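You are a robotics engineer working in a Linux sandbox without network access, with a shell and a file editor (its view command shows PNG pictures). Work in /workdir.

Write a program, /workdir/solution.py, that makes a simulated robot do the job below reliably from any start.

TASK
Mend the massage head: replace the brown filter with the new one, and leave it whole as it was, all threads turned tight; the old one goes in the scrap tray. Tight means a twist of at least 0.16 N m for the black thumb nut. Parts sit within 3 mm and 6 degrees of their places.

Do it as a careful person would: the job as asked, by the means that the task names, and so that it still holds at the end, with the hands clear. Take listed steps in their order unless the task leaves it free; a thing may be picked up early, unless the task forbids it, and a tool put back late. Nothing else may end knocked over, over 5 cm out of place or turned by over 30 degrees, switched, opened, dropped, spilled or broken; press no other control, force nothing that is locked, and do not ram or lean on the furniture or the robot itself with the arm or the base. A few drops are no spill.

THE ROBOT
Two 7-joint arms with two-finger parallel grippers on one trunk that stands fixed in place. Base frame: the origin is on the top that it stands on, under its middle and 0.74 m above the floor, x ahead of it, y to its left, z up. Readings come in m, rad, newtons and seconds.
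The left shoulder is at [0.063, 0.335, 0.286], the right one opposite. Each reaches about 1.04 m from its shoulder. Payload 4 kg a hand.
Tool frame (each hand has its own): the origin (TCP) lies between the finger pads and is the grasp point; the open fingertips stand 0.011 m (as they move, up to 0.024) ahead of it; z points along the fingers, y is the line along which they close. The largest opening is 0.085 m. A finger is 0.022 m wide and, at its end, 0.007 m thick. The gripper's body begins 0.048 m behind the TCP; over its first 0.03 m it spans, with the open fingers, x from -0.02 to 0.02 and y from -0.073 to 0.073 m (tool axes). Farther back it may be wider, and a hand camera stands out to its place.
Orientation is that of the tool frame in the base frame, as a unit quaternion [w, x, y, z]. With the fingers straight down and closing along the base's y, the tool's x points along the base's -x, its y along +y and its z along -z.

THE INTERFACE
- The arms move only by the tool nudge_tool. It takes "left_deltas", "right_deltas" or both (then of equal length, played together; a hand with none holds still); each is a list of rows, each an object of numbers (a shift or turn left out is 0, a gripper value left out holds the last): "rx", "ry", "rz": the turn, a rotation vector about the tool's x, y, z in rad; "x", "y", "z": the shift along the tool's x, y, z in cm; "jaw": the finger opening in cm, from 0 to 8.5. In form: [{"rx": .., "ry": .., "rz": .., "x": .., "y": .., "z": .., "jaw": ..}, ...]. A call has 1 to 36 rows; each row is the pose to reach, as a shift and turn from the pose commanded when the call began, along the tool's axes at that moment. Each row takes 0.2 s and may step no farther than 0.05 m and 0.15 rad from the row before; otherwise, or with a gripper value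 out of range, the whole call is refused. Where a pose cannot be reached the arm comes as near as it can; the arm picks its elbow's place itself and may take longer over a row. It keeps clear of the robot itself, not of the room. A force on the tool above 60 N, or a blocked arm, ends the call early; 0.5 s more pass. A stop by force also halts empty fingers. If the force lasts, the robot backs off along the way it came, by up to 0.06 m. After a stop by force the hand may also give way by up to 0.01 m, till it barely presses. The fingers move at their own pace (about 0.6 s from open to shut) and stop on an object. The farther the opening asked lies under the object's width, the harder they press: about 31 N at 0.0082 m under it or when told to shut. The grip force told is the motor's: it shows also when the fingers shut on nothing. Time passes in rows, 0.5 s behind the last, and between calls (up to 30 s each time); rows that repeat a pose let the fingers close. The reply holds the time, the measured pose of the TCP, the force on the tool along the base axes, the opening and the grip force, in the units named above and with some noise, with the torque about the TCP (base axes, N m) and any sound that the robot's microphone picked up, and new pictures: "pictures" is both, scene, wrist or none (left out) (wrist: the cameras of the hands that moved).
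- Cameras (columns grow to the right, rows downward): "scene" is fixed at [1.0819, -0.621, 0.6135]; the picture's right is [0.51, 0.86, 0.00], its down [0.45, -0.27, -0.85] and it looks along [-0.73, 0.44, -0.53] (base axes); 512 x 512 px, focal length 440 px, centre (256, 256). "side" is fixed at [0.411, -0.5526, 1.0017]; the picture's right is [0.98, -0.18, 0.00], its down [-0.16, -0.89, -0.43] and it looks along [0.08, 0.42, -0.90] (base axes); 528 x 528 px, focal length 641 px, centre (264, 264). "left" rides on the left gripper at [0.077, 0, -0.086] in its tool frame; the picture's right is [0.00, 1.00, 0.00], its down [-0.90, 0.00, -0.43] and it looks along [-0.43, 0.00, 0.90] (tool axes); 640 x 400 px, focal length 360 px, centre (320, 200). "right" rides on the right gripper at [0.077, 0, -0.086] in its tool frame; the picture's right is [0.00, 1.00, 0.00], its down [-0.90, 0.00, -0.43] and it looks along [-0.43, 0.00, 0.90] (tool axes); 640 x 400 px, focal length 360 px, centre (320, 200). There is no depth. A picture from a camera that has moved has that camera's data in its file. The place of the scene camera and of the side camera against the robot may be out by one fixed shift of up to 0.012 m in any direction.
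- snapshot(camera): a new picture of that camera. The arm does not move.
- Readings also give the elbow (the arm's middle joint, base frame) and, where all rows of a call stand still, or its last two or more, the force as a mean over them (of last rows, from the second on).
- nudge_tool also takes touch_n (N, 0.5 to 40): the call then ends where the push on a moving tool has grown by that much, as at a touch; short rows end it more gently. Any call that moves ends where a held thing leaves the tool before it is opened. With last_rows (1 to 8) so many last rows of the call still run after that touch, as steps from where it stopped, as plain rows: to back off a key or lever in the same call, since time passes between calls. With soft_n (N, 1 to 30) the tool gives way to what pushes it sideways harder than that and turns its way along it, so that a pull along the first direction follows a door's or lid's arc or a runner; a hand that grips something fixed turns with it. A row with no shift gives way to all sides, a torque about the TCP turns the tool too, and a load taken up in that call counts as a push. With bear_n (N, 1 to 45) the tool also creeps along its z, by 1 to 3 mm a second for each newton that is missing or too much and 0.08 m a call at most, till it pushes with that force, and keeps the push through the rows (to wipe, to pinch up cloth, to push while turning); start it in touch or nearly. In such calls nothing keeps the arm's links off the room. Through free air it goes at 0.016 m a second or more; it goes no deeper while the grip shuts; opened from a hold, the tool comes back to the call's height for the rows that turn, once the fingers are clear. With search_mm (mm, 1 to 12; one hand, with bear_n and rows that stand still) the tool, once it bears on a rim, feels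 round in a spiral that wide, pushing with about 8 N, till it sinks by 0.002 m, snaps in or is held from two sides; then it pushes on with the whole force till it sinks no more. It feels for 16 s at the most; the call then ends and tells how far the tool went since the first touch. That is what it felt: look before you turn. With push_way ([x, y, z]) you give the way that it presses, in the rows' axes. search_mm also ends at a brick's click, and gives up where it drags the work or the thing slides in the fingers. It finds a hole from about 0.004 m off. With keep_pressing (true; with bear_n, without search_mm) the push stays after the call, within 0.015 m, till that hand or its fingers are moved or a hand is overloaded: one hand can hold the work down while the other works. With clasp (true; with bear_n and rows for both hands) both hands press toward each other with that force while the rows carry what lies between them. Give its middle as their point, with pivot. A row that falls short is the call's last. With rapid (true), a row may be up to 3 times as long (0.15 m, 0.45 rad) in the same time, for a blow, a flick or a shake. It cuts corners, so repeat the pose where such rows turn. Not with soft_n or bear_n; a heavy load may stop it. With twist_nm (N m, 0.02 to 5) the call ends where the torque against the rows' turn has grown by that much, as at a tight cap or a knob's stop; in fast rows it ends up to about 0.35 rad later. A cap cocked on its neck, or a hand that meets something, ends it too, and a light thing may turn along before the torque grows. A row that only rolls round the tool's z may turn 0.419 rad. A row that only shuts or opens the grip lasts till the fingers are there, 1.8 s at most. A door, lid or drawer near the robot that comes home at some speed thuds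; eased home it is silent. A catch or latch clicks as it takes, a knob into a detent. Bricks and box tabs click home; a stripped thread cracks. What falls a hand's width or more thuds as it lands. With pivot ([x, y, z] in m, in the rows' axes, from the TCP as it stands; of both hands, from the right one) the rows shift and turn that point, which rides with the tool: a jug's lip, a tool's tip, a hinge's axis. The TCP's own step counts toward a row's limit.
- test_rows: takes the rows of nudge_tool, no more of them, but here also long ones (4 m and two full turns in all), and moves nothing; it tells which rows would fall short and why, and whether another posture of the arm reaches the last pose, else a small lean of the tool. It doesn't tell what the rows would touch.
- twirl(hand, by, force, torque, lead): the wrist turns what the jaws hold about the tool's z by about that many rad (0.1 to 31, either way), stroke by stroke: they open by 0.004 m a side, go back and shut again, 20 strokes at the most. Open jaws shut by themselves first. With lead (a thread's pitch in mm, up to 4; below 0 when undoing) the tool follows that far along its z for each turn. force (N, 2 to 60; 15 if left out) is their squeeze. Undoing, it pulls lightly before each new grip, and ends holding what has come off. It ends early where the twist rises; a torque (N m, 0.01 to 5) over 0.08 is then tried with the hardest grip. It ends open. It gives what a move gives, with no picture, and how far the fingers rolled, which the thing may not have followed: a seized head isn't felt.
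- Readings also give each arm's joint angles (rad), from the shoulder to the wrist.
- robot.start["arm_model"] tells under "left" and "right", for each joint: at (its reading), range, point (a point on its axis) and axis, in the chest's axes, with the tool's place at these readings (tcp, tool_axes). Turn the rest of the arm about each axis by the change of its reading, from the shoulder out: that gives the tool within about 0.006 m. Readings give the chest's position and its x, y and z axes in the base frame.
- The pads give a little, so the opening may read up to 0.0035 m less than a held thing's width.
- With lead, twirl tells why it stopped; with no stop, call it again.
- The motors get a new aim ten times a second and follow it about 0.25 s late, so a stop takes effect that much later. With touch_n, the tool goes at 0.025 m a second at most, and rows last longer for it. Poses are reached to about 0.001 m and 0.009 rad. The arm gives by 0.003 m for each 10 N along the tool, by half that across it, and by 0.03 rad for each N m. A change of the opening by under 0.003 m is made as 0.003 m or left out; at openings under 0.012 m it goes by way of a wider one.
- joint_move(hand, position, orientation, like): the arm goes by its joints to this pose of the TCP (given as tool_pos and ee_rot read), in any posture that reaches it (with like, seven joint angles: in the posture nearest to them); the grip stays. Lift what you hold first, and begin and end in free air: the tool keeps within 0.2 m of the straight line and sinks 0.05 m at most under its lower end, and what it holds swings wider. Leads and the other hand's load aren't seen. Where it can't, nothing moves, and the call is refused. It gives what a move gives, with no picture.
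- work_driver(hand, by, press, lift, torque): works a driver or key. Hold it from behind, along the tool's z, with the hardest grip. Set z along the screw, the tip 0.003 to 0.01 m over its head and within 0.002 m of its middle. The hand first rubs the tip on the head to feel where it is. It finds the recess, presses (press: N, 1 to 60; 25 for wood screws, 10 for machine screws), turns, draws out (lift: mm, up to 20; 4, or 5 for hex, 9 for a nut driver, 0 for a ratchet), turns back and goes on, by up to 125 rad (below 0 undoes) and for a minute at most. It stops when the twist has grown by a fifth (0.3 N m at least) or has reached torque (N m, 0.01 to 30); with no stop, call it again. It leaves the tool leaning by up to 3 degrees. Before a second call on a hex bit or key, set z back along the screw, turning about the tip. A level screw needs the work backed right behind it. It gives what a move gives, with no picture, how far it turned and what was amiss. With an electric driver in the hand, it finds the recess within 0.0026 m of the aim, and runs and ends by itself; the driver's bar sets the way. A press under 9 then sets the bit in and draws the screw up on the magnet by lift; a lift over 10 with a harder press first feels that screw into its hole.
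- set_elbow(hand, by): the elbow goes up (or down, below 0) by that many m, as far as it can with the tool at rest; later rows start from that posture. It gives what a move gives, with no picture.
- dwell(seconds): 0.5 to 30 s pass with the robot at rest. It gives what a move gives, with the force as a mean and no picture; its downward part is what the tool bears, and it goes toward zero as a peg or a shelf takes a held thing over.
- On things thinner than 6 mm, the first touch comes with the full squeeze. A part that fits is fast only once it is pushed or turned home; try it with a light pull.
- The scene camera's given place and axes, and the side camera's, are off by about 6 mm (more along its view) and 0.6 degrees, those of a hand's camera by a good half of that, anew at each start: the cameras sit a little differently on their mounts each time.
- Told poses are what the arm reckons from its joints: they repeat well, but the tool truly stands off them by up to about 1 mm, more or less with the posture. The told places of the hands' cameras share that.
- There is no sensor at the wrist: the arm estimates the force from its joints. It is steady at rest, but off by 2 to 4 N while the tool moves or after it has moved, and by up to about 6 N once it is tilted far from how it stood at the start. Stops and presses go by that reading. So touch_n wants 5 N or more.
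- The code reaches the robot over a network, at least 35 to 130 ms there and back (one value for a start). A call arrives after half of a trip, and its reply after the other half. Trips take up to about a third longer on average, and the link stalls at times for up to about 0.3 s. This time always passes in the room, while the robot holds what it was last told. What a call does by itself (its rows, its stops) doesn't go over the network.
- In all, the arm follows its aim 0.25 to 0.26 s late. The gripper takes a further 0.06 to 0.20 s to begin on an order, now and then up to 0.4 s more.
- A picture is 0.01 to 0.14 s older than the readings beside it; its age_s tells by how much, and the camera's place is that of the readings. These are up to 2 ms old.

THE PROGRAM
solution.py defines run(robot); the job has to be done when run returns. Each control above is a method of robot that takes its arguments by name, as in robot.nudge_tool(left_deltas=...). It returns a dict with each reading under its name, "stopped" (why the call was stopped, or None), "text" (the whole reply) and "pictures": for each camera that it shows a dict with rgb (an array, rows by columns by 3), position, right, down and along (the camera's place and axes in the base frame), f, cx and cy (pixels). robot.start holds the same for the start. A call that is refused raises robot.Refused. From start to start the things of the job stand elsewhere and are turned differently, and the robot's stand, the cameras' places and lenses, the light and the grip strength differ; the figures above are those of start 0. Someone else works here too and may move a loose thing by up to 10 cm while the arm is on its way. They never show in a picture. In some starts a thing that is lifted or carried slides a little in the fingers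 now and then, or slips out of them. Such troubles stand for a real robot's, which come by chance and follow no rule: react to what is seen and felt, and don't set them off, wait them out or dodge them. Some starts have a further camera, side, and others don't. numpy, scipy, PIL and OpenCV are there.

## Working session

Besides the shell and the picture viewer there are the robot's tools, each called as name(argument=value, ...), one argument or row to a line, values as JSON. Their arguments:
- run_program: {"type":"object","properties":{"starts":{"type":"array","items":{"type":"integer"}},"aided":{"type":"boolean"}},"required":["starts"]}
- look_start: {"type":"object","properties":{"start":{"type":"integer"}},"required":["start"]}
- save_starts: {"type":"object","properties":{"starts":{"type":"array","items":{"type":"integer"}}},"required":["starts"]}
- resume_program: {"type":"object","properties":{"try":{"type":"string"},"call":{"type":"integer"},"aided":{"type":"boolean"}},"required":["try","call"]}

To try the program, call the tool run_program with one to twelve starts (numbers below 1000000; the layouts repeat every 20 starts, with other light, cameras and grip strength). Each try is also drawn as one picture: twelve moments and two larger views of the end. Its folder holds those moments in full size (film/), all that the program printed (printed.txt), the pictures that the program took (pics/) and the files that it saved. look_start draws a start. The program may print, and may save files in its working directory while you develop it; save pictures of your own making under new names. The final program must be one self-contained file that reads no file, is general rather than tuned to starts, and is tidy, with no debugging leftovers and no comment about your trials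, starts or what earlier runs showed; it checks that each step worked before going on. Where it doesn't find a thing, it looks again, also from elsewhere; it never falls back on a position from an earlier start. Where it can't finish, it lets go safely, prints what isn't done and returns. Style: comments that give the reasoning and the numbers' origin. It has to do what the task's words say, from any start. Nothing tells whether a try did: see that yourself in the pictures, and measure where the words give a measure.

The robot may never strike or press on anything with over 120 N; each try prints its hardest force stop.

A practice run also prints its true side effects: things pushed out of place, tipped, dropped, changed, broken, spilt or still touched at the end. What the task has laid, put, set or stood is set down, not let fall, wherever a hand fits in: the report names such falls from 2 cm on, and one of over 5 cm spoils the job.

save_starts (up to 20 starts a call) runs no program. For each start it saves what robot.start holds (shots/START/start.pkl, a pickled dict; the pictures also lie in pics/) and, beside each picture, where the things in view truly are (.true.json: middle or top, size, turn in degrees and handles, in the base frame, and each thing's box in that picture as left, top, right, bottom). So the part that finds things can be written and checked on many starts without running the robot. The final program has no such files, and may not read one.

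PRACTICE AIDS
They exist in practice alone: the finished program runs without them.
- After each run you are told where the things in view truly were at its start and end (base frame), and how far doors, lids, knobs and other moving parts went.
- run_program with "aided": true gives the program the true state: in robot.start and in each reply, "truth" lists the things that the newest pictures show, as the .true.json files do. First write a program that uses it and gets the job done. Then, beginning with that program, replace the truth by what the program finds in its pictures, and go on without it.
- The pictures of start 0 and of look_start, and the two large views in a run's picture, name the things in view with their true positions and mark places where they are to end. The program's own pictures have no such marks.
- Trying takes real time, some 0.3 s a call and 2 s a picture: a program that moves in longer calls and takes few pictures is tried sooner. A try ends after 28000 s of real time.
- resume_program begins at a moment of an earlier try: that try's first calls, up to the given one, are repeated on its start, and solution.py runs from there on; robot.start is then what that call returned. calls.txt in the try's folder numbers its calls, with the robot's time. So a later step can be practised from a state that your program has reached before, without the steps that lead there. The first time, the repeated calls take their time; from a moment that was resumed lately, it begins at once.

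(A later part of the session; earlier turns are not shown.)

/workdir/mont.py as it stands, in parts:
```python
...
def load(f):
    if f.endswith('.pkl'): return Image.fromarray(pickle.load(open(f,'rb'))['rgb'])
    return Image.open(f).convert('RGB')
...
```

run_program(
  starts=[0,2,6,10],
  aided=true,
)

```text
start 0: the program ran to its end; ended at 28 s after 25 calls; force stops 0; side effects: none; picture: runs/009_start0/film.png
truly, at the start (base frame, m): massage head middle [0.393, -0.223, 0.043], turned 8.0 degrees; new filter middle [0.224, -0.153, 0.019], turned 23.0 degrees; green roller middle [0.371, -0.239, 0.055], turned 8.0 degrees; green roller middle [0.419, -0.233, 0.055], turned 8.0 degrees; grey sealing frame middle [0.395, -0.236, 0.069], turned 8.0 degrees; black thumb nut middle [0.326, -0.246, 0.075], turned 8.0 degrees; black thumb nut middle [0.464, -0.226, 0.075], turned 8.0 degrees; brown filter middle [0.395, -0.236, 0.027], turned 8.0 degrees; scrap tray top [0.631, -0.162, 0.012], turned -1.0 degrees; service board middle [0.44, -0.204, 0.004], turned -1.0 degrees; scrap tray middle [0.631, -0.162, 0.019], turned -1.0 degrees; service leaflet middle [0.445, 0.284, 0.133], turned -1.0 degrees
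truly, at the end (base frame, m): massage head middle [0.394, -0.223, 0.043], turned 8.0 degrees; new filter middle [0.224, -0.153, 0.019], turned 23.0 degrees; green roller middle [0.372, -0.239, 0.054], turned 8.0 degrees; green roller middle [0.42, -0.232, 0.054], turned 8.0 degrees; grey sealing frame middle [0.395, -0.236, 0.069], turned 8.0 degrees; black thumb nut middle [0.326, -0.245, 0.075], turned 8.0 degrees; black thumb nut middle [0.465, -0.226, 0.075], turned -21.0 degrees; brown filter middle [0.395, -0.236, 0.027], turned 8.0 degrees; scrap tray top [0.631, -0.162, 0.012], turned -1.0 degrees; service board middle [0.44, -0.204, 0.004], turned -1.0 degrees; scrap tray middle [0.631, -0.162, 0.019], turned -1.0 degrees; service leaflet middle [0.445, 0.284, 0.133], turned -1.0 degrees
F 10
like [ 0.249  0.37   0.     1.768 -0.     1.004 -1.449]
jm t 5.1 p [0.4637, -0.2258, 0.2] q [0.001, 0.825, -0.566, 0.001] F [-0.9, -1.1, -0.5] M [0.34, -0.25, 0.19] w 0.0851 0.1 J [0.244, 0.37, -0.01, 1.768, 0.007, 1.004, -1.459] stop None
   >> []
grip t 8.5 tool -69.0 z 0.0943 nut 8.0 head 8.0 F [0.5, -2.1, -0.6] Mz 0.07 w 0.0265 30.9 
press t 9.3 tool -68.9 z 0.0942 nut 8.0 head 8.0 F [-1.9, -2.8, 7.5] Mz 0.14 w 0.0259 30.6 
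undo t 10.2 tool -63.1 z 0.094 nut 12.0 head 8.0 F [-1.6, -2.1, 10.8] Mz 0.02 w 0.0259 31.0 
undo t 11.2 tool -57.5 z 0.0939 nut 17.0 head 8.0 F [-3.2, -1.7, 10.4] Mz -0.03 w 0.0259 31.0 
undo t 12.2 tool -51.8 z 0.0939 nut 23.0 head 8.0 F [-3.6, -1.6, 10.4] Mz 0.07 w 0.0259 30.8 
undo t 13.1 tool -46.2 z 0.094 nut 29.0 head 8.0 F [-2.1, -2.9, 11.3] Mz 0.17 w 0.0259 30.8 
undo t 14.1 tool -40.2 z 0.094 nut 35.0 head 8.0 F [-3.3, -1.9, 9.5] Mz 0.16 w 0.0259 30.4 
step t 15.0 tool -45.9 z 0.0939 nut 29.0 head 8.0 F [-1.9, -2.4, 7.5] Mz 0.11 w 0.0259 30.6 
step t 16.0 tool -51.7 z 0.0939 nut 23.0 head 8.0 F [-3.2, -2.3, 10.3] Mz 0.1 w 0.0259 30.6 
step t 16.9 tool -57.1 z 0.0938 nut 18.0 head 8.0 F [-3.6, -2.5, 11.7] Mz 0.19 w 0.0259 30.9 
step t 17.9 tool -62.7 z 0.0938 nut 12.0 head 8.0 F [-3.0, -2.5, 7.6] Mz 0.25 w 0.0259 30.3 
step t 18.9 tool -68.2 z 0.0938 nut 7.0 head 8.0 F [-3.6, -1.9, 13.4] Mz 0.06 w 0.0259 30.8 
step t 19.8 tool -74.2 z 0.0938 nut 1.0 head 8.0 F [-3.2, -3.1, 11.8] Mz 0.42 w 0.0259 31.1 
step t 20.8 tool -79.9 z 0.0938 nut -5.0 head 8.0 F [-1.5, -1.5, 10.9] Mz 0.33 w 0.0259 30.9 
step t 21.7 tool -84.9 z 0.0938 nut -10.0 head 8.0 F [-1.9, -0.6, 10.8] Mz 0.43 w 0.0259 30.8 
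step t 22.7 tool -90.6 z 0.0937 nut -16.0 head 8.0 F [-2.3, -4.2, 10.2] Mz 0.56 w 0.0259 31.0 
step t 23.6 tool -96.6 z 0.0934 nut -20.0 head 8.0 F [-0.3, -1.5, 9.5] Mz 0.55 w 0.0259 30.4 
step t 24.6 tool -102.3 z 0.0928 nut -21.0 head 8.0 F [-0.1, -2.7, 10.0] Mz 0.34 w 0.0265 30.7 
step t 25.6 tool -108.2 z 0.0921 nut -21.0 head 8.0 F [-1.2, -1.2, 8.7] Mz 0.37 w 0.0268 30.6 
dwell t 26.6 tool -108.6 z 0.0921 nut -21.0 head 8.0 F [-0.1, -1.2, 7.2] Mz 0.31 w 0.0268 30.6 
open t 28.2 tool -108.6 z 0.0922 nut -21.0 head 8.0 F [-0.5, -0.7, -0.4] Mz 0.16 w 0.0344 0.1

start 2: the program ran to its end; ended at 29 s after 25 calls; force stops 0; side effects: none; picture: runs/009_start2/film.png
truly, at the start (base frame, m): massage head middle [0.4, -0.221, 0.043], turned 9.0 degrees; new filter middle [0.145, -0.168, 0.018], turned 12.0 degrees; green roller middle [0.378, -0.237, 0.055], turned 9.0 degrees; green roller middle [0.426, -0.23, 0.055], turned 9.0 degrees; grey sealing frame middle [0.402, -0.234, 0.069], turned 9.0 degrees; black thumb nut middle [0.333, -0.245, 0.075], turned 9.0 degrees; black thumb nut middle [0.471, -0.223, 0.075], turned 9.0 degrees; brown filter middle [0.402, -0.234, 0.027], turned 9.0 degrees; scrap tray top [0.606, -0.169, 0.012], turned -2.0 degrees; service leaflet middle [0.526, 0.271, 0.133], turned 2.0 degrees; scrap tray middle [0.606, -0.169, 0.019], turned -2.0 degrees; service board middle [0.414, -0.207, 0.004], turned -2.0 degrees
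truly, at the end (base frame, m): massage head middle [0.4, -0.221, 0.043], turned 9.0 degrees; new filter middle [0.145, -0.168, 0.018], turned 12.0 degrees; green roller middle [0.379, -0.237, 0.054], turned 9.0 degrees; green roller middle [0.427, -0.23, 0.054], turned 9.0 degrees; grey sealing frame middle [0.402, -0.234, 0.069], turned 9.0 degrees; black thumb nut middle [0.333, -0.244, 0.075], turned 9.0 degrees; black thumb nut middle [0.472, -0.223, 0.075], turned -21.0 degrees; brown filter middle [0.402, -0.234, 0.027], turned 9.0 degrees; scrap tray top [0.606, -0.169, 0.012], turned -2.0 degrees; service board middle [0.414, -0.207, 0.004], turned -2.0 degrees; scrap tray middle [0.606, -0.169, 0.019], turned -2.0 degrees; service leaflet middle [0.526, 0.271, 0.133], turned 2.0 degrees
F 15
like [ 0.252  0.385  0.     1.743 -0.     1.014 -1.451]
jm t 5.2 p [0.4711, -0.2226, 0.2] q [0.002, 0.825, -0.565, 0.001] F [-0.6, -1.6, 0.0] M [0.36, -0.07, -0.01] w 0.0852 0.1 J [0.258, 0.386, 0.005, 1.744, 0.002, 1.014, -1.456] stop None
   >> []
grip t 8.4 tool -68.8 z 0.0946 nut 9.0 head 9.0 F [1.0, -0.8, 2.8] Mz 0.02 w 0.0264 28.0 
press t 9.1 tool -68.8 z 0.0945 nut 9.0 head 9.0 F [-2.9, -1.8, 11.8] Mz 0.04 w 0.0264 28.4 
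undo t 10.1 tool -63.4 z 0.094 nut 11.0 head 9.0 F [-1.9, 0.3, 15.3] Mz 0.08 w 0.026 27.3 
undo t 11.0 tool -57.4 z 0.094 nut 17.0 head 9.0 F [-1.6, 0.3, 16.1] Mz -0.18 w 0.026 27.7 
undo t 12.0 tool -51.4 z 0.0941 nut 22.0 head 9.0 F [-1.6, -0.5, 15.8] Mz -0.19 w 0.026 28.2 
undo t 12.9 tool -46.2 z 0.0942 nut 28.0 head 9.0 F [-1.6, -0.3, 15.7] Mz -0.12 w 0.026 27.4 
undo t 13.9 tool -40.1 z 0.0942 nut 34.0 head 9.0 F [-2.3, -1.1, 16.8] Mz -0.02 w 0.026 28.0 
step t 14.8 tool -45.8 z 0.0941 nut 28.0 head 9.0 F [-1.7, -0.3, 16.2] Mz -0.06 w 0.026 27.9 
step t 15.8 tool -51.6 z 0.094 nut 22.0 head 9.0 F [-1.1, -0.5, 14.9] Mz 0.01 w 0.026 27.1 
step t 16.7 tool -57.2 z 0.094 nut 17.0 head 9.0 F [-0.5, -1.2, 13.9] Mz 0.09 w 0.026 27.7 
step t 17.7 tool -62.8 z 0.094 nut 11.0 head 9.0 F [-1.6, 0.7, 12.7] Mz 0.19 w 0.026 27.8 
step t 18.6 tool -68.5 z 0.0939 nut 6.0 head 9.0 F [-3.0, -2.6, 17.8] Mz 0.31 w 0.026 27.3 
step t 19.6 tool -73.7 z 0.0939 nut 0.0 head 9.0 F [-2.5, -1.5, 16.3] Mz 0.38 w 0.026 27.6 
step t 20.6 tool -79.4 z 0.0939 nut -5.0 head 9.0 F [-3.0, -1.1, 14.5] Mz 0.28 w 0.026 27.5 
step t 21.5 tool -85.1 z 0.0939 nut -11.0 head 9.0 F [-1.4, -1.5, 13.3] Mz 0.4 w 0.026 27.7 
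step t 22.4 tool -90.6 z 0.0938 nut -16.0 head 9.0 F [-4.5, -2.8, 16.1] Mz 0.43 w 0.026 28.1 
step t 23.4 tool -96.8 z 0.0934 nut -21.0 head 9.0 F [-3.5, -2.8, 14.9] Mz 0.31 w 0.026 27.6 
step t 24.4 tool -102.5 z 0.0925 nut -21.0 head 9.0 F [-2.0, -1.1, 13.1] Mz 0.31 w 0.0264 28.2 
step t 25.3 tool -108.3 z 0.0915 nut -21.0 head 9.0 F [-0.7, -1.8, 14.0] Mz 0.19 w 0.0268 27.9 
dwell t 26.3 tool -108.4 z 0.0915 nut -21.0 head 9.0 F [-0.6, -1.8, 13.9] Mz 0.12 w 0.0268 27.9 
open t 28.6 tool -108.4 z 0.0916 nut -21.0 head 9.0 F [1.0, -1.6, 1.9] Mz -0.05 w 0.0336 0.0

start 6: the program ran to its end; ended at 31 s after 25 calls; force stops 0; side effects: none; picture: runs/009_start6/film.png
truly, at the start (base frame, m): massage head middle [0.387, -0.208, 0.043], turned 11.0 degrees; new filter middle [0.142, -0.124, 0.019], turned 168.0 degrees; green roller middle [0.366, -0.225, 0.055], turned 11.0 degrees; green roller middle [0.413, -0.216, 0.055], turned 11.0 degrees; grey sealing frame middle [0.389, -0.221, 0.069], turned 11.0 degrees; black thumb nut middle [0.321, -0.234, 0.075], turned 11.0 degrees; black thumb nut middle [0.458, -0.207, 0.075], turned 11.0 degrees; brown filter middle [0.389, -0.221, 0.027], turned 11.0 degrees; scrap tray top [0.59, -0.145, 0.012], turned 0.0 degrees; scrap tray middle [0.59, -0.145, 0.019], turned 0.0 degrees; service board middle [0.4, -0.19, 0.004], turned 0.0 degrees; service leaflet middle [0.506, 0.256, 0.133], turned -1.0 degrees
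truly, at the end (base frame, m): massage head middle [0.387, -0.203, 0.043], turned 8.0 degrees; new filter middle [0.142, -0.124, 0.019], turned 168.0 degrees; green roller middle [0.365, -0.22, 0.054], turned 7.0 degrees; green roller middle [0.412, -0.213, 0.054], turned 8.0 degrees; grey sealing frame middle [0.389, -0.216, 0.069], turned 8.0 degrees; black thumb nut middle [0.32, -0.226, 0.075], turned 9.0 degrees; black thumb nut middle [0.458, -0.206, 0.075], turned 0.0 degrees; brown filter middle [0.388, -0.215, 0.027], turned 8.0 degrees; scrap tray top [0.59, -0.145, 0.012], turned 0.0 degrees; service board middle [0.4, -0.19, 0.004], turned 0.0 degrees; scrap tray middle [0.59, -0.145, 0.019], turned 0.0 degrees; service leaflet middle [0.506, 0.256, 0.133], turned -1.0 degrees
F 20
like [ 0.296  0.368  0.     1.77  -0.     1.003 -1.496]
jm t 6.1 p [0.4574, -0.2069, 0.2] q [0.001, 0.826, -0.564, 0.002] F [0.1, -0.2, -0.2] M [0.01, -0.02, -0.16] w 0.0851 0.0 J [0.325, 0.367, 0.03, 1.772, -0.005, 1.004, -1.492] stop None
   >> []
grip t 9.7 tool -68.7 z 0.0942 nut 11.0 head 11.0 F [3.6, -3.6, 1.8] Mz 0.04 w 0.0262 37.5 
press t 10.5 tool -68.7 z 0.094 nut 11.0 head 11.0 F [0.9, -4.5, 12.4] Mz 0.09 w 0.0262 37.7 
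undo t 11.6 tool -63.3 z 0.0934 nut 12.0 head 11.0 F [-2.3, -2.8, 20.2] Mz 0.11 w 0.0258 37.9 
undo t 12.6 tool -57.4 z 0.0891 nut 51.0 head 8.0 F [0.6, -2.0, 11.7] Mz 0.05 w 0.0255 37.8 
undo t 13.6 tool -51.6 z 0.089 nut 57.0 head 8.0 F [-3.2, -1.8, 20.6] Mz 0.05 w 0.0255 38.0 
undo t 14.7 tool -45.9 z 0.0891 nut 63.0 head 8.0 F [-2.6, -1.1, 18.2] Mz 0.16 w 0.0255 37.4 
undo t 15.7 tool -40.1 z 0.0891 nut 69.0 head 8.0 F [-1.3, -2.1, 22.0] Mz 0.09 w 0.0255 37.9 
step t 16.7 tool -45.8 z 0.0891 nut 63.0 head 8.0 F [-1.7, -0.7, 19.3] Mz 0.06 w 0.0255 37.5 
step t 17.8 tool -51.4 z 0.089 nut 57.0 head 8.0 F [-1.8, -1.4, 22.3] Mz 0.18 w 0.0255 37.5 
step t 18.8 tool -57.0 z 0.089 nut 52.0 head 8.0 F [-0.9, -1.4, 19.0] Mz 0.14 w 0.0255 37.3 
step t 19.9 tool -62.9 z 0.089 nut 46.0 head 8.0 F [-1.3, -1.8, 19.4] Mz 0.16 w 0.0255 37.1 
step t 20.9 tool -68.7 z 0.089 nut 40.0 head 8.0 F [-1.1, -1.8, 19.1] Mz 0.04 w 0.0255 38.0 
step t 21.9 tool -74.4 z 0.089 nut 34.0 head 8.0 F [-1.9, -3.8, 19.9] Mz 0.15 w 0.0255 37.5 
step t 23.2 tool -80.4 z 0.089 nut 28.0 head 8.0 F [-3.9, -2.4, 20.2] Mz -0.03 w 0.0255 37.4 
step t 24.3 tool -85.9 z 0.0888 nut 23.0 head 8.0 F [-1.9, -1.6, 19.9] Mz -0.1 w 0.0255 38.1 
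step t 25.3 tool -91.5 z 0.0889 nut 17.0 head 8.0 F [-1.7, -2.3, 19.6] Mz 0.21 w 0.0255 37.6 
step t 26.4 tool -97.2 z 0.0889 nut 11.0 head 8.0 F [-0.4, -2.6, 18.9] Mz 0.22 w 0.0255 38.2 
step t 27.4 tool -102.3 z 0.0889 nut 6.0 head 8.0 F [-3.7, -2.4, 20.3] Mz 0.41 w 0.0255 37.9 
step t 28.6 tool -108.4 z 0.0889 nut 0.0 head 8.0 F [-2.4, -2.6, 17.8] Mz 0.32 w 0.0255 37.8 
dwell t 29.8 tool -108.6 z 0.0889 nut 0.0 head 8.0 F [-2.6, -2.3, 18.4] Mz 0.0 w 0.0255 38.2 
open t 31.2 tool -108.6 z 0.0889 nut 0.0 head 8.0 F [1.2, -1.5, 0.2] Mz 0.0 w 0.0346 0.2

start 10: the program ran to its end; ended at 28 s after 25 calls; force stops 0; side effects: none; picture: runs/009_start10/film.png
truly, at the start (base frame, m): massage head middle [0.423, -0.219, 0.043], turned 3.0 degrees; new filter middle [0.278, -0.183, 0.019], turned 32.0 degrees; green roller middle [0.4, -0.233, 0.055], turned 3.0 degrees; green roller middle [0.448, -0.231, 0.055], turned 3.0 degrees; grey sealing frame middle [0.424, -0.232, 0.069], turned 3.0 degrees; black thumb nut middle [0.354, -0.235, 0.075], turned 3.0 degrees; black thumb nut middle [0.494, -0.228, 0.075], turned 3.0 degrees; brown filter middle [0.424, -0.232, 0.027], turned 3.0 degrees; scrap tray top [0.593, -0.19, 0.012], turned -2.0 degrees; service leaflet middle [0.44, 0.292, 0.133], turned 0.0 degrees; scrap tray middle [0.593, -0.19, 0.019], turned -2.0 degrees; service board middle [0.401, -0.228, 0.004], turned -2.0 degrees
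truly, at the end (base frame, m): massage head middle [0.424, -0.218, 0.043], turned 3.0 degrees; new filter middle [0.278, -0.183, 0.019], turned 32.0 degrees; green roller middle [0.401, -0.232, 0.054], turned 3.0 degrees; green roller middle [0.449, -0.23, 0.054], turned 3.0 degrees; grey sealing frame middle [0.424, -0.231, 0.069], turned 3.0 degrees; black thumb nut middle [0.354, -0.235, 0.075], turned 3.0 degrees; black thumb nut middle [0.494, -0.228, 0.075], turned -29.0 degrees; brown filter middle [0.424, -0.231, 0.027], turned 3.0 degrees; scrap tray top [0.593, -0.19, 0.012], turned -2.0 degrees; service board middle [0.401, -0.228, 0.004], turned -2.0 degrees; scrap tray middle [0.593, -0.19, 0.019], turned -2.0 degrees; service leaflet middle [0.44, 0.292, 0.133], turned 0.0 degrees
F 6
like [ 0.228  0.429  0.     1.672 -0.     1.041 -1.428]
jm t 5.4 p [0.494, -0.2284, 0.2005] q [0.002, 0.825, -0.565, -0.002] F [-0.2, 0.4, -1.1] M [-0.09, 0.22, 0.12] w 0.0853 0.3 J [0.243, 0.429, 0.023, 1.669, -0.01, 1.047, -1.419] stop None
   >> []
grip t 8.6 tool -68.8 z 0.0949 nut 3.0 head 3.0 F [-0.6, 0.4, 1.4] Mz -0.01 w 0.0255 33.2 
press t 9.3 tool -68.8 z 0.0948 nut 3.0 head 3.0 F [-1.1, 0.3, 3.1] Mz -0.01 w 0.0255 32.4 
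undo t 10.2 tool -63.3 z 0.0948 nut 8.0 head 3.0 F [-3.2, 0.9, 6.0] Mz -0.14 w 0.0255 32.3 
undo t 11.2 tool -57.4 z 0.0948 nut 14.0 head 3.0 F [-1.9, -0.6, 5.4] Mz 0.04 w 0.0255 32.6 
undo t 12.1 tool -51.8 z 0.0949 nut 20.0 head 3.0 F [-1.2, -1.2, 4.6] Mz 0.08 w 0.0255 31.9 
undo t 13.1 tool -46.2 z 0.0949 nut 25.0 head 3.0 F [-3.2, -0.8, 6.7] Mz -0.03 w 0.0255 33.3 
undo t 14.0 tool -40.1 z 0.0949 nut 31.0 head 3.0 F [-1.5, -0.5, 7.1] Mz 0.06 w 0.0255 32.5 
step t 15.0 tool -45.6 z 0.0949 nut 26.0 head 3.0 F [-2.4, -0.1, 7.4] Mz 0.08 w 0.0255 33.1 
step t 15.9 tool -51.4 z 0.0949 nut 20.0 head 3.0 F [-2.0, 0.1, 5.1] Mz 0.11 w 0.0255 33.2 
step t 16.9 tool -57.1 z 0.0948 nut 14.0 head 3.0 F [-1.8, -0.1, 4.6] Mz 0.14 w 0.0255 32.5 
step t 17.8 tool -62.9 z 0.0948 nut 9.0 head 3.0 F [-0.7, 0.5, 4.3] Mz 0.16 w 0.0255 32.8 
step t 18.7 tool -68.4 z 0.0948 nut 3.0 head 3.0 F [-2.7, -0.6, 6.5] Mz 0.08 w 0.0255 33.2 
step t 19.7 tool -74.2 z 0.0948 nut -3.0 head 3.0 F [-0.7, -0.3, 3.8] Mz 0.25 w 0.0255 32.4 
step t 20.6 tool -79.9 z 0.0948 nut -8.0 head 3.0 F [-2.9, -2.0, 5.3] Mz 0.35 w 0.0255 32.9 
step t 21.6 tool -85.2 z 0.0947 nut -13.0 head 3.0 F [-2.6, -0.2, 7.2] Mz 0.41 w 0.0255 32.9 
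step t 22.5 tool -91.0 z 0.0947 nut -18.0 head 3.0 F [-3.0, -0.7, 6.4] Mz 0.48 w 0.0255 32.6 
step t 23.4 tool -96.3 z 0.0947 nut -23.0 head 3.0 F [-3.7, -1.0, 7.7] Mz 0.53 w 0.026 32.5 
step t 24.4 tool -102.1 z 0.0947 nut -28.0 head 3.0 F [-1.6, -0.7, 3.6] Mz 0.64 w 0.026 33.1 
step t 25.3 tool -108.0 z 0.0943 nut -29.0 head 2.0 F [-3.2, -0.7, 5.8] Mz 0.66 w 0.0265 32.5 
dwell t 26.4 tool -108.2 z 0.0943 nut -29.0 head 2.0 F [-2.4, -0.7, 5.3] Mz 0.56 w 0.0265 32.9 
open t 28.2 tool -108.2 z 0.0944 nut -29.0 head 3.0 F [-0.2, -0.6, -0.8] Mz 0.21 w 0.0343 0.0
```

```bash
cd /workdir; mkdir -p src; cat > src/arm0.py <<'E'
import numpy as np
import cv2
from scipy.spatial.transform import Rotation
PI=np.pi
def pose(x=0., y=0., z=0., yaw=0.):
    T = np.eye(4)
    T[:2, :2] = [[np.cos(yaw), -np.sin(yaw)], [np.sin(yaw), np.cos(yaw)]]
    T[:3, 3] = x, y, z
    return T
def turn(rotvec):
    T = np.eye(4)
    T[:3, :3] = Rotation.from_rotvec(rotvec).as_matrix()
    return T
inv = np.linalg.inv
def wrap(a, period=2*PI):
    return (a + period/2) % period - period/2
def yaw_of(T):
    return np.arctan2(-T[0, 1], T[1, 1])
def rotvec_of(T):
    return Rotation.from_matrix(T[:3, :3]).as_rotvec()
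def raised(T, dz):
    return pose(z=dz) @ T
def at_height(T, z):
    return raised(T, z - T[2, 3])
DOWN = turn([PI, 0, 0])
class Arm:
    def __init__(self, robot, hand):
        self.robot, self.hand, self.reply = robot, hand, robot.start
        model = robot.start['arm_model'][hand]
        chest = np.array(robot.start['chest position'])
        self.zero = np.array(model['at']); self.limits=np.array(model['range'])
        self.points = np.array(model['point']) + chest
        self.axes = np.array(model['axis'])
        self.home = np.eye(4)
        self.home[:3, :3] = np.array(model['tool_axes']).T
        self.home[:3, 3] = np.array(model['tcp']) + chest
        self.foot = self.points[0, :2]
        self.aim = self.tool
    def read(self, name):
        return np.array(self.reply[f'{self.hand}_{name}'])
    @property
    def tool(self):
        T = pose(*self.read('tool_pos'))
        T[:3, :3] = Rotation.from_quat(np.roll(self.read('ee_rot'), -1)).as_matrix()
        return T
    def bearing(self, T):
        return np.arctan2(T[1, 3] - self.foot[1], T[0, 3] - self.foot[0])
    def wrist(self, T):
        return wrap(yaw_of(T) - self.bearing(T))
    def chain(self, q):
        T, points, axes = np.eye(4), [], []
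        for point, axis, angle in zip(self.points, self.axes, q - self.zero):
            points.append(T[:3, :3] @ point + T[:3, 3]); axes.append(T[:3, :3] @ axis)
            T = T @ pose(*point) @ turn(axis * angle) @ pose(*-point)
        return T @ self.home, np.array(points), np.array(axes)
    def posture(self, T):
        s=self.axes[0,2]
        q = np.array([self.bearing(T) * s, 0.5, 0, 1.6, 0, 1.0, self.wrist(T)*s])
        for _ in range(40):
            now, points, axes = self.chain(q)
            miss = np.r_[T[:3, 3] - now[:3, 3], 0.3 * rotvec_of(T @ inv(now))]
            if np.linalg.norm(miss) < 1e-4: break
            J = np.vstack([np.cross(axes, now[:3, 3] - points).T, 0.3 * axes.T]); J[:, 2] = 0
            step = J.T @ np.linalg.solve(J @ J.T + 1e-4 * np.eye(6), miss)
            q = q + step * min(1, 0.4 / np.abs(step).max())
        return q
    def swing(self, T):
        self.reply = self.robot.joint_move(hand=self.hand, position=T[:3, 3].tolist(),
            orientation=np.roll(Rotation.from_matrix(T[:3, :3]).as_quat(), 1).tolist(), like=self.posture(T).tolist())
        self.aim = self.tool if self.reply['stopped'] else T
    def send(self, rows, **options):
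        rows = [{k: float(v) for k, v in row.items()} for row in rows]
        self.reply = self.robot.nudge_tool(**{self.hand + '_deltas': rows}, **options)
        return self.reply['stopped']
    def path(self, start, goals, step):
        poses = []
        for goal in goals:
            spin = self.wrist(goal) + self.bearing(goal) - self.wrist(start) - self.bearing(start)
            lean = rotvec_of(inv(start) @ pose(yaw=-spin) @ goal)
            shift = goal[:3, 3] - start[:3, 3]
            n = int(max(np.linalg.norm(shift) / step, (abs(spin) + np.linalg.norm(lean)) / 0.14)) + 1
            for f in np.arange(1, n + 1) / n:
                T = pose(yaw=f * spin) @ start @ turn(f * lean)
                T[:3, 3] = start[:3, 3] + f * shift
                poses.append(T)
            start = goal
        return poses
    def row(self, T):
        D = inv(self.aim) @ T
        return dict(zip(('x', 'y', 'z', 'rx', 'ry', 'rz'), np.r_[100 * D[:3, 3], rotvec_of(D)]))
    def move(self, *goals, jaw=None, step=0.04, **options):
        poses = self.path(self.aim, goals, step)
        for first in range(0, len(poses), 36):
            part = poses[first:first + 36]
            rows = [self.row(T) for T in part]
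            if jaw is not None:
                rows[0]['jaw'] = 100 * jaw
            stopped = self.send(rows, **options)
            off = np.linalg.norm(self.read('tool_pos') - part[-1][:3, 3])
            self.aim = self.tool if stopped or off > 0.0012 else part[-1]
            if stopped:
                return stopped
    def jaws(self, width):
        return self.send([{'jaw': 100 * width}])
    def roll(self, angle, step, sink=0., before=None, after=None, **options):
        n = int(abs(angle) / step) + 1
        rows = [{'rz': angle * f, 'z': 100 * sink * f} for f in np.arange(1, n + 1) / n]
        if before is not None: rows.insert(0,{'jaw':100*before})
        if after is not None: rows.append(dict(rows[-1],jaw=100*after))
        stopped = self.send(rows, **options)
        if stopped: self.aim=self.tool
        elif 'bear_n' in options: self.aim=self.tool@pose(z=0.0003*options['bear_n'])
        else: self.aim = self.aim @ pose(z=sink, yaw=angle)
        return stopped
E
cat > src/dev.py <<'E'

# ---------------------------------------------------------------- development wrapper (not in the final file)
import pickle as _pk, builtins as _b, time as _time, traceback as _tb
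_inner = run
_log = None
def log(*a):
    _b.print(*a, file=_log); _log.flush()
def print(*a):
    log('PRINT', *a); _b.print(*a)
class _Spy:
    def __init__(s, r):
        s._r = r; s.start = r.start; s.Refused = r.Refused; s.n = 0; s.seen = set()
        if 'arm_model' not in s.start: s.start = dict(s.start, arm_model=_MODEL)
        _pk.dump(s.start, open('c000.pkl', 'wb'))
    def __getattr__(s, name):
        def call(**kw):
            try: r = getattr(s._r, name)(**kw)
            except s.Refused as e:
                log('REFUSED', name, e); raise
            s.n += 1
            h = kw.get('hand') or kw.get('camera') or ('left' if 'left_deltas' in kw else 'right')
            if h not in ('left', 'right'): h = 'right'
            if r.get('pictures'): _pk.dump(r, open(f'c{s.n:03d}.pkl', 'wb'))
            ex = [l[:150] for l in r['text'].split('\n') if not l.startswith(('left_', 'right_', 'chest', 'clock', 'left joints', 'right joints', 'stops so'))]
            o = {k: (len(v) if isinstance(v, list) else v) for k, v in kw.items() if k not in('hand','camera','position','orientation','like')}
            if name=='snapshot': log(s.n,'snap',kw['camera'],r['clock'],*ex)
            elif h+'_tool_pos' in r:
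                log(s.n, r['clock'], name[:5], *o.values(), 'p', r[h+'_tool_pos'], 'F', r[h+'_force'], 'Mz', r[h+'_moment'][2], 'w', r[h+'_grip_width'], r[h+'_grasp_force'], 'J', [round(v,2) for v in r[h+'_joint angles']], *ex)
            else: log(s.n,name,*ex)
            for t in r.get('truth') or []:
                if 'centre' in t:
                    key = (t['name'], tuple(t['centre']), t['yaw'], t['tilt'])
                    if key not in s.seen: s.seen.add(key); log('      T', *key)
            return r
        return call
def run(robot):
    global _log
    _log = open('log.txt', 'w')
    np.set_printoptions(precision=4, suppress=True, linewidth=200)
    t=_time.process_time(); w=_time.time()
    try: _inner(_Spy(robot))
    except Exception:
        log(_tb.format_exc()); raise
    log('cpu',_time.process_time()-t,'wall',_time.time()-w)
E
python3 -c "
import pickle
print('_MODEL =',pickle.load(open('shots/0/start.pkl','rb'))['arm_model'])" >> src/dev.py
cat > src/aided.py <<'E'
TIP=0.0235
def run(robot):
    T0=robot.start['truth']
    def truth(name,near=None,src=None):
        c=[t for t in (src or A.reply['truth']) if name in t['name'] and 'centre' in t]
        if not c: return None
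        t=min(c,key=lambda t:0 if near is None else np.linalg.norm(near[:2,3]-t['centre'][:2]))
        return pose(t['centre'][0],t['centre'][1],t['foot_top_z'][0],np.radians(t['yaw']))
    H=at_height(truth('frame',src=T0),0); B=truth('board',src=T0); NEW=truth('new',src=T0); TRAY=truth('tray',src=T0)
    nuts=np.array([t['centre'] for t in T0 if 'nut' in t['name']]); d=nuts[1]-nuts[0]
    H=pose(*((nuts.sum(0)[:2]+H[:2,3])/3),0,yaw_of(H)+wrap(np.arctan2(d[1],d[0])-yaw_of(H),PI)/2)
    hand='right' if abs(yaw_of(B))<0.4 else 'left'
    A=Arm(robot,hand); I=Arm(robot,'left' if hand=='right' else 'right')
    az=0.2 if hand=='right' else -1.0
    I.swing(pose(*(I.foot+0.38*np.array([np.cos(az),np.sin(az)])),0.42,az+I.wrist(I.tool))@DOWN)
    def snap(tag):
        log('SNAP',tag); A.reply=robot.snapshot(camera=hand)
    def best(*Ts): return min(Ts,key=lambda T:abs(A.wrist(T)))
    def view(P,h,heading):
        return pose(*P[:2,3],P[2,3]+h-0.086,heading)@pose(x=0.42*h-0.077)@DOWN
    az=A.bearing(H)
    A.swing(view(H,0.42,az)); snap('survey')
    A.move(view(TRAY,0.25,A.bearing(TRAY)+2.0)); snap('tray')
    A.move(view(NEW,0.25,A.bearing(NEW))); snap('new')
    for dh,h in((-1.57,0.16),(0,0.22),(1.57,0.16)):
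        A.move(view(raised(H,0.065),h,az+dh)); snap('calib')
    def fly(G,clear,jaw=None,z=0.135):
        A.move(at_height(A.aim,z),at_height(G,z),raised(G,clear),jaw=jaw)
    def pick(tag,G,opening,width):
        fly(G,0.05,opening); snap(tag+' hover')
        A.move(raised(G,0.02)); A.move(G,step=0.005,touch_n=8)
        A.jaws(max(0,width-0.009)); snap(tag+' gripped')
        A.move(raised(G,0.02),step=0.005); A.move(raised(G,0.05)); snap(tag+' lifted')
    def put(tag,G,opening,clear=0.03):
        fly(G,clear); snap(tag+' over')
        A.move(raised(G,-0.003),step=0.004,touch_n=6)
        log('landed',1000*(A.tool[:3,3]-G[:3,3]))
        if 'nut on' in tag: return
        A.jaws(opening); A.move(raised(G,0.05)); snap(tag+' left')
    flip=pose(yaw=PI)
    spots={'right':dict(n=[(-0.09,0.09),(0.04,0.085)],f=(0.165,-0.062),r=[(-0.22,-0.055,0),(-0.165,-0.06,0)]),
           'left':dict(n=[(-0.09,0.09),(0.04,0.085)],f=(0.165,-0.062),r=[(-0.2,0.075,1.57),(0.095,0.04,0)])}[hand]
    G={}
    S=5*PI/3
    for i,x in enumerate((-0.07,0.07)):
        N=H@pose(x,0,0.071+TIP); g=pose(*N[:3,3],A.bearing(N)-S/2)@DOWN
        fly(g,0.05,0.038); snap('nut hover'); A.move(raised(g,0.02)); A.move(g,step=0.005,touch_n=8)
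        A.jaws(0); A.roll(-0.6,0.08,bear_n=8); A.jaws(0.036); A.move(g); A.move(g); A.jaws(0.0215); snap('loosened')
        for k in range(7):
            A.roll(-S,0.25,-0.00083); A.roll(S,0.25,before=0.036,after=0.0215 if k<6 else 0)
        A.roll(-S/2,0.25); snap('nut gripped')
        A.move(raised(A.aim,0.005),step=0.002); snap('nut tug')
        A.move(raised(A.aim,0.03)); snap('nut lifted')
        P=B@pose(*spots['n'][i],0.014+TIP); G['n',i]=pose(*P[:3,3],yaw_of(A.aim))@DOWN
        put('nut park',G['n',i],0.04)
    gf=[pose(0,s*0.041,0.0055+TIP)@f@DOWN for s in (1,) for f in (np.eye(4),flip)]
    gf=min(gf,key=lambda g:abs(A.wrist(H@g)))
    pick('frame',raised(H,0.06)@gf,0.02,0.008)
    F=B@pose(*spots['f'],0.008); put('frame park',F@gf,0.02)
    for dh in(-1.57,0,1.57):
        fly(view(raised(H,0.065),0.15,az+dh),0,0.085); snap('open')
    gr=min([pose(yaw=s*PI/2)@DOWN for s in(1,-1)],key=lambda g:abs(A.wrist(H@g)))
    for i,x in enumerate((-0.024,0.024)):
        pick('roller',H@pose(x,0,0.0465+TIP)@gr,0.038,0.028)
        s=spots['r'][i]; G['r',i]=B@pose(s[0],s[1],0.014+TIP,s[2])@gr; G['r',i]=best(G['r',i],G['r',i]@flip)
        put('roller park',G['r',i],0.04)
    for dh in(-1.57,0,1.57):
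        fly(view(raised(H,0.05),0.16,az+dh),0,0.085); snap('norollers')
    pick('old',H@pose(0,0,0.0265+TIP)@gr,0.026,0.012)
    g=raised(TRAY,0.0145+TIP)@gr; put('old tray',best(g,g@flip),0.026,0.04)
    for dh in(-1.57,0,1.57):
        fly(view(raised(H,0.04),0.16,az+dh),0,0.085); snap('empty')
    fly(view(NEW,0.25,A.bearing(NEW)),0); snap('new'); NEW=truth('new')
    g=raised(NEW,0.0105+TIP)@gr; pick('new',best(g,g@flip),0.026,0.012)
    def head():
        h=truth('massage'); return pose(*(h@pose(y=-0.013))[:2,3],0,yaw_of(h))
    fly(H@pose(0,0,0.135)@gr,0); snap('new carried'); H=head()
    put('new in',H@pose(0,0,0.0265+TIP)@gr,0.026)
    for i,x in enumerate((-0.024,0.024)):
        fly(G['r',i],0.05,0.04); snap('roller find'); R=truth('roller',G['r',i]); g=raised(R,0.006+TIP)@gr
        pick('roller back',best(g,g@flip),0.04,0.028)
        put('roller in',H@pose(x,0,0.0465+TIP)@gr,0.038)
    fly(F@gf,0.05,0.02); snap('frame find'); F=truth('frame')
    pick('frame back',F@gf,0.02,0.008)
    put('frame on',raised(H,0.06)@gf,0.02); H=head()
    for i,x in enumerate((-0.07,0.07)):
        pick('nut back',G['n',i],0.04,0.0)
        N=H@pose(x,0,0.077+TIP); g=pose(*N[:3,3],A.bearing(N))@DOWN
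        put('nut on',g,0.036)
        if A.tool[2,3]>g[2,3]+0.003:
            A.send([{}]*3,bear_n=8,search_mm=3); A.aim=A.tool
        snap('nut sunk')
        A.jaws(0.036);A.move(raised(A.aim,0.05)); snap('nut left')
E
cat src/arm0.py src/aided.py src/dev.py > solution.py
```

```text
(no output)
```

run_program(
  starts=[0,7],
  aided=true,
)

```text
start 0: the program crashed; ended at 17 s after 3 calls; force stops 0; side effects: none; picture: runs/010_start0/film.png
truly, at the start (base frame, m): massage head middle [0.393, -0.223, 0.043], turned 8.0 degrees; new filter middle [0.224, -0.153, 0.019], turned 23.0 degrees; green roller middle [0.371, -0.239, 0.055], turned 8.0 degrees; green roller middle [0.419, -0.233, 0.055], turned 8.0 degrees; grey sealing frame middle [0.395, -0.236, 0.069], turned 8.0 degrees; black thumb nut middle [0.326, -0.246, 0.075], turned 8.0 degrees; black thumb nut middle [0.464, -0.226, 0.075], turned 8.0 degrees; brown filter middle [0.395, -0.236, 0.027], turned 8.0 degrees; scrap tray top [0.631, -0.162, 0.012], turned -1.0 degrees; service board middle [0.44, -0.204, 0.004], turned -1.0 degrees; scrap tray middle [0.631, -0.162, 0.019], turned -1.0 degrees; service leaflet middle [0.445, 0.284, 0.133], turned -1.0 degrees
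truly, at the end (base frame, m): massage head middle [0.393, -0.223, 0.043], turned 8.0 degrees; new filter middle [0.224, -0.153, 0.019], turned 23.0 degrees; green roller middle [0.371, -0.239, 0.055], turned 8.0 degrees; green roller middle [0.419, -0.233, 0.055], turned 8.0 degrees; grey sealing frame middle [0.395, -0.236, 0.069], turned 8.0 degrees; black thumb nut middle [0.326, -0.246, 0.075], turned 8.0 degrees; black thumb nut middle [0.464, -0.226, 0.075], turned 8.0 degrees; brown filter middle [0.395, -0.236, 0.027], turned 8.0 degrees; scrap tray top [0.631, -0.162, 0.012], turned -1.0 degrees; service board middle [0.44, -0.204, 0.004], turned -1.0 degrees; scrap tray middle [0.631, -0.162, 0.019], turned -1.0 degrees; service leaflet middle [0.445, 0.284, 0.133], turned -1.0 degrees
Traceback (most recent call last):
  File "solution.py", line 248, in run
    try: _inner(_Spy(robot))
         ~~~~~~^^^^^^^^^^^^^
  File "solution.py", line 136, in run
    A.swing(view(H,0.42,az)); snap('survey')
                              ~~~~^^^^^^^^^^
  File "solution.py", line 131, in snap
    log('SNAP',tag); A.reply=robot.snapshot(camera=hand)
                             ~~~~~~~~~~~~~~^^^^^^^^^^^^^
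  File "solution.py", line 233, in call
    if name=='snapshot': log(s.n,'snap',kw['camera'],r['clock'],*ex)
                                                     ~^^^^^^^^^
KeyError: 'clock'

start 7: the program crashed; ended at 9 s after 2 calls; force stops 0; side effects: none; picture: runs/010_start7/film.png
truly, at the start (base frame, m): massage head middle [0.277, -0.158, 0.043], turned 85.0 degrees; new filter middle [0.272, -0.345, 0.019], turned 17.0 degrees; green roller middle [0.288, -0.183, 0.055], turned 85.0 degrees; green roller middle [0.292, -0.136, 0.055], turned 85.0 degrees; grey sealing frame middle [0.29, -0.16, 0.069], turned 85.0 degrees; black thumb nut middle [0.284, -0.229, 0.075], turned 85.0 degrees; black thumb nut middle [0.296, -0.09, 0.075], turned 85.0 degrees; brown filter middle [0.29, -0.16, 0.027], turned 85.0 degrees; scrap tray top [0.224, 0.076, 0.012], turned 87.0 degrees; scrap tray middle [0.224, 0.076, 0.019], turned 87.0 degrees; service board middle [0.259, -0.116, 0.004], turned 87.0 degrees
truly, at the end (base frame, m): massage head middle [0.277, -0.158, 0.043], turned 85.0 degrees; new filter middle [0.272, -0.345, 0.019], turned 17.0 degrees; green roller middle [0.288, -0.183, 0.055], turned 85.0 degrees; green roller middle [0.292, -0.136, 0.055], turned 85.0 degrees; grey sealing frame middle [0.29, -0.16, 0.069], turned 85.0 degrees; black thumb nut middle [0.284, -0.229, 0.075], turned 85.0 degrees; black thumb nut middle [0.296, -0.09, 0.075], turned 85.0 degrees; brown filter middle [0.29, -0.16, 0.027], turned 85.0 degrees; scrap tray top [0.224, 0.076, 0.012], turned 87.0 degrees; scrap tray middle [0.224, 0.076, 0.019], turned 87.0 degrees; service board middle [0.259, -0.116, 0.004], turned 87.0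 degrees
Traceback (most recent call last):
  File "solution.py", line 248, in run
    try: _inner(_Spy(robot))
         ~~~~~~^^^^^^^^^^^^^
  File "solution.py", line 136, in run
    A.swing(view(H,0.42,az)); snap('survey')
    ~~~~~~~^^^^^^^^^^^^^^^^^
  File "solution.py", line 68, in swing
    self.reply = self.robot.joint_move(hand=self.hand, position=T[:3, 3].tolist(),
                 ~~~~~~~~~~~~~~~~~~~~~^^^^^^^^^^^^^^^^^^^^^^^^^^^^^^^^^^^^^^^^^^^^
  File "solution.py", line 224, in call
    try: r = getattr(s._r, name)(**kw)
             ~~~~~~~~~~~~~~~~~~~^^^^^^
Refused: it found no way there; nothing moved
```

```bash
cd /workdir; python3 - <<'E'
s=open('src/dev.py').read()
s=s.replace("kw['camera'],r['clock'],*ex)","kw['camera'],*ex)")
s=s.replace("if r.get('pictures'): _pk.dump(r, open","if 'clock' in r: s.last = r\n            if r.get('pictures'): _pk.dump({**s.last, **r}, open")
s=s.replace("s.n = 0;","s.n = 0; s.last = r.start;")
s=s.replace("log(s.n,'snap',kw['camera'],*ex)","log(s.n,'snap',kw['camera'])")
open('src/dev.py','w').write(s)
s=open('src/aided.py').read()
s=s.replace("A.reply=robot.snapshot(camera=hand)","A.reply={**A.reply,**robot.snapshot(camera=hand)}")
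s=s.replace("view(H,0.42,az)","view(H,0.3,az)")
s=s.replace("A.bearing(NEW))","A.bearing(NEW)+(2 if hand=='left' else 0))").replace("A.bearing(TRAY)+2.0","A.bearing(TRAY)+(2 if hand=='right' else 0)")
open('src/aided.py','w').write(s)
E
cat src/arm0.py src/aided.py src/dev.py > solution.py
```

```text
(no output)
```

run_program(
  starts=[0,7],
  aided=true,
)

```text
start 0: the program crashed; ended at 471 s after 246 calls; force stops 3, the hardest at 73 N; side effects: none; picture: runs/011_start0/film.png
truly, at the start (base frame, m): massage head middle [0.393, -0.223, 0.043], turned 8.0 degrees; new filter middle [0.224, -0.153, 0.019], turned 23.0 degrees; green roller middle [0.371, -0.239, 0.055], turned 8.0 degrees; green roller middle [0.419, -0.233, 0.055], turned 8.0 degrees; grey sealing frame middle [0.395, -0.236, 0.069], turned 8.0 degrees; black thumb nut middle [0.326, -0.246, 0.075], turned 8.0 degrees; black thumb nut middle [0.464, -0.226, 0.075], turned 8.0 degrees; brown filter middle [0.395, -0.236, 0.027], turned 8.0 degrees; scrap tray top [0.631, -0.162, 0.012], turned -1.0 degrees; service board middle [0.44, -0.204, 0.004], turned -1.0 degrees; scrap tray middle [0.631, -0.162, 0.019], turned -1.0 degrees; service leaflet middle [0.445, 0.284, 0.133], turned -1.0 degrees
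truly, at the end (base frame, m): massage head middle [0.366, -0.074, 0.042], turned 58.0 degrees; new filter middle [0.256, -0.213, 0.019], turned 30.0 degrees; green roller middle [0.363, -0.099, 0.055], turned 58.0 degrees; green roller middle [0.388, -0.059, 0.052], turned 58.0 degrees; grey sealing frame middle [0.377, -0.079, 0.068], turned 58.0 degrees; black thumb nut middle [0.34, -0.138, 0.085], turned 40.0 degrees; black thumb nut middle [0.414, -0.02, 0.069], turned 58.0 degrees; brown filter middle [0.376, -0.081, 0.026], turned 58.0 degrees; scrap tray top [0.631, -0.161, 0.012], turned -1.0 degrees; service board middle [0.44, -0.204, 0.004], turned -1.0 degrees; scrap tray middle [0.631, -0.161, 0.019], turned -1.0 degrees; service leaflet middle [0.445, 0.284, 0.133], turned -1.0 degrees
Traceback (most recent call last):
  File "solution.py", line 249, in run
    try: _inner(_Spy(robot))
         ~~~~~~^^^^^^^^^^^^^
  File "solution.py", line 203, in run
    put('nut on',g,0.036)
    ~~~^^^^^^^^^^^^^^^^^^
  File "solution.py", line 149, in put
    fly(G,clear); snap(tag+' over')
    ~~~^^^^^^^^^
  File "solution.py", line 142, in fly
    A.move(at_height(A.aim,z),at_height(G,z),raised(G,clear),jaw=jaw)
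    ~~~~~~^^^^^^^^^^^^^^^^^^^^^^^^^^^^^^^^^^^^^^^^^^^^^^^^^^^^^^^^^^^
  File "solution.py", line 98, in move
    stopped = self.send(rows, **options)
  File "solution.py", line 73, in send
    self.reply = self.robot.nudge_tool(**{self.hand + '_deltas': rows}, **options)
                 ~~~~~~~~~~~~~~~~~~~~~^^^^^^^^^^^^^^^^^^^^^^^^^^^^^^^^^^^^^^^^^^^^
  File "solution.py", line 224, in call
    try: r = getattr(s._r, name)(**kw)
             ~~~~~~~~~~~~~~~~~~~^^^^^^
Refused: row 1 steps farther than a row can; nothing moved

start 7: the program ran to its end; ended at 529 s after 269 calls; force stops 4, the hardest at 75 N; side effects: none; picture: runs/011_start7/film.png
truly, at the start (base frame, m): massage head middle [0.277, -0.158, 0.043], turned 85.0 degrees; new filter middle [0.272, -0.345, 0.019], turned 17.0 degrees; green roller middle [0.288, -0.183, 0.055], turned 85.0 degrees; green roller middle [0.292, -0.136, 0.055], turned 85.0 degrees; grey sealing frame middle [0.29, -0.16, 0.069], turned 85.0 degrees; black thumb nut middle [0.284, -0.229, 0.075], turned 85.0 degrees; black thumb nut middle [0.296, -0.09, 0.075], turned 85.0 degrees; brown filter middle [0.29, -0.16, 0.027], turned 85.0 degrees; scrap tray top [0.224, 0.076, 0.012], turned 87.0 degrees; scrap tray middle [0.224, 0.076, 0.019], turned 87.0 degrees; service board middle [0.259, -0.116, 0.004], turned 87.0 degrees
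truly, at the end (base frame, m): massage head middle [0.24, -0.151, 0.043], turned 22.0 degrees; new filter middle [0.226, -0.178, 0.079], turned 22.0 degrees; green roller middle [0.222, -0.172, 0.054], turned -158.0 degrees; green roller middle [0.266, -0.152, 0.054], turned -158.0 degrees; grey sealing frame middle [0.245, -0.163, 0.069], turned 22.0 degrees; black thumb nut middle [0.18, -0.189, 0.081], turned -120.0 degrees; black thumb nut middle [0.31, -0.136, 0.075], turned 20.0 degrees; brown filter middle [0.245, -0.162, 0.027], turned 22.0 degrees; scrap tray top [0.223, 0.076, 0.012], turned 87.0 degrees; service board middle [0.259, -0.116, 0.004], turned 87.0 degrees; scrap tray middle [0.223, 0.076, 0.019], turned 87.0 degrees
```

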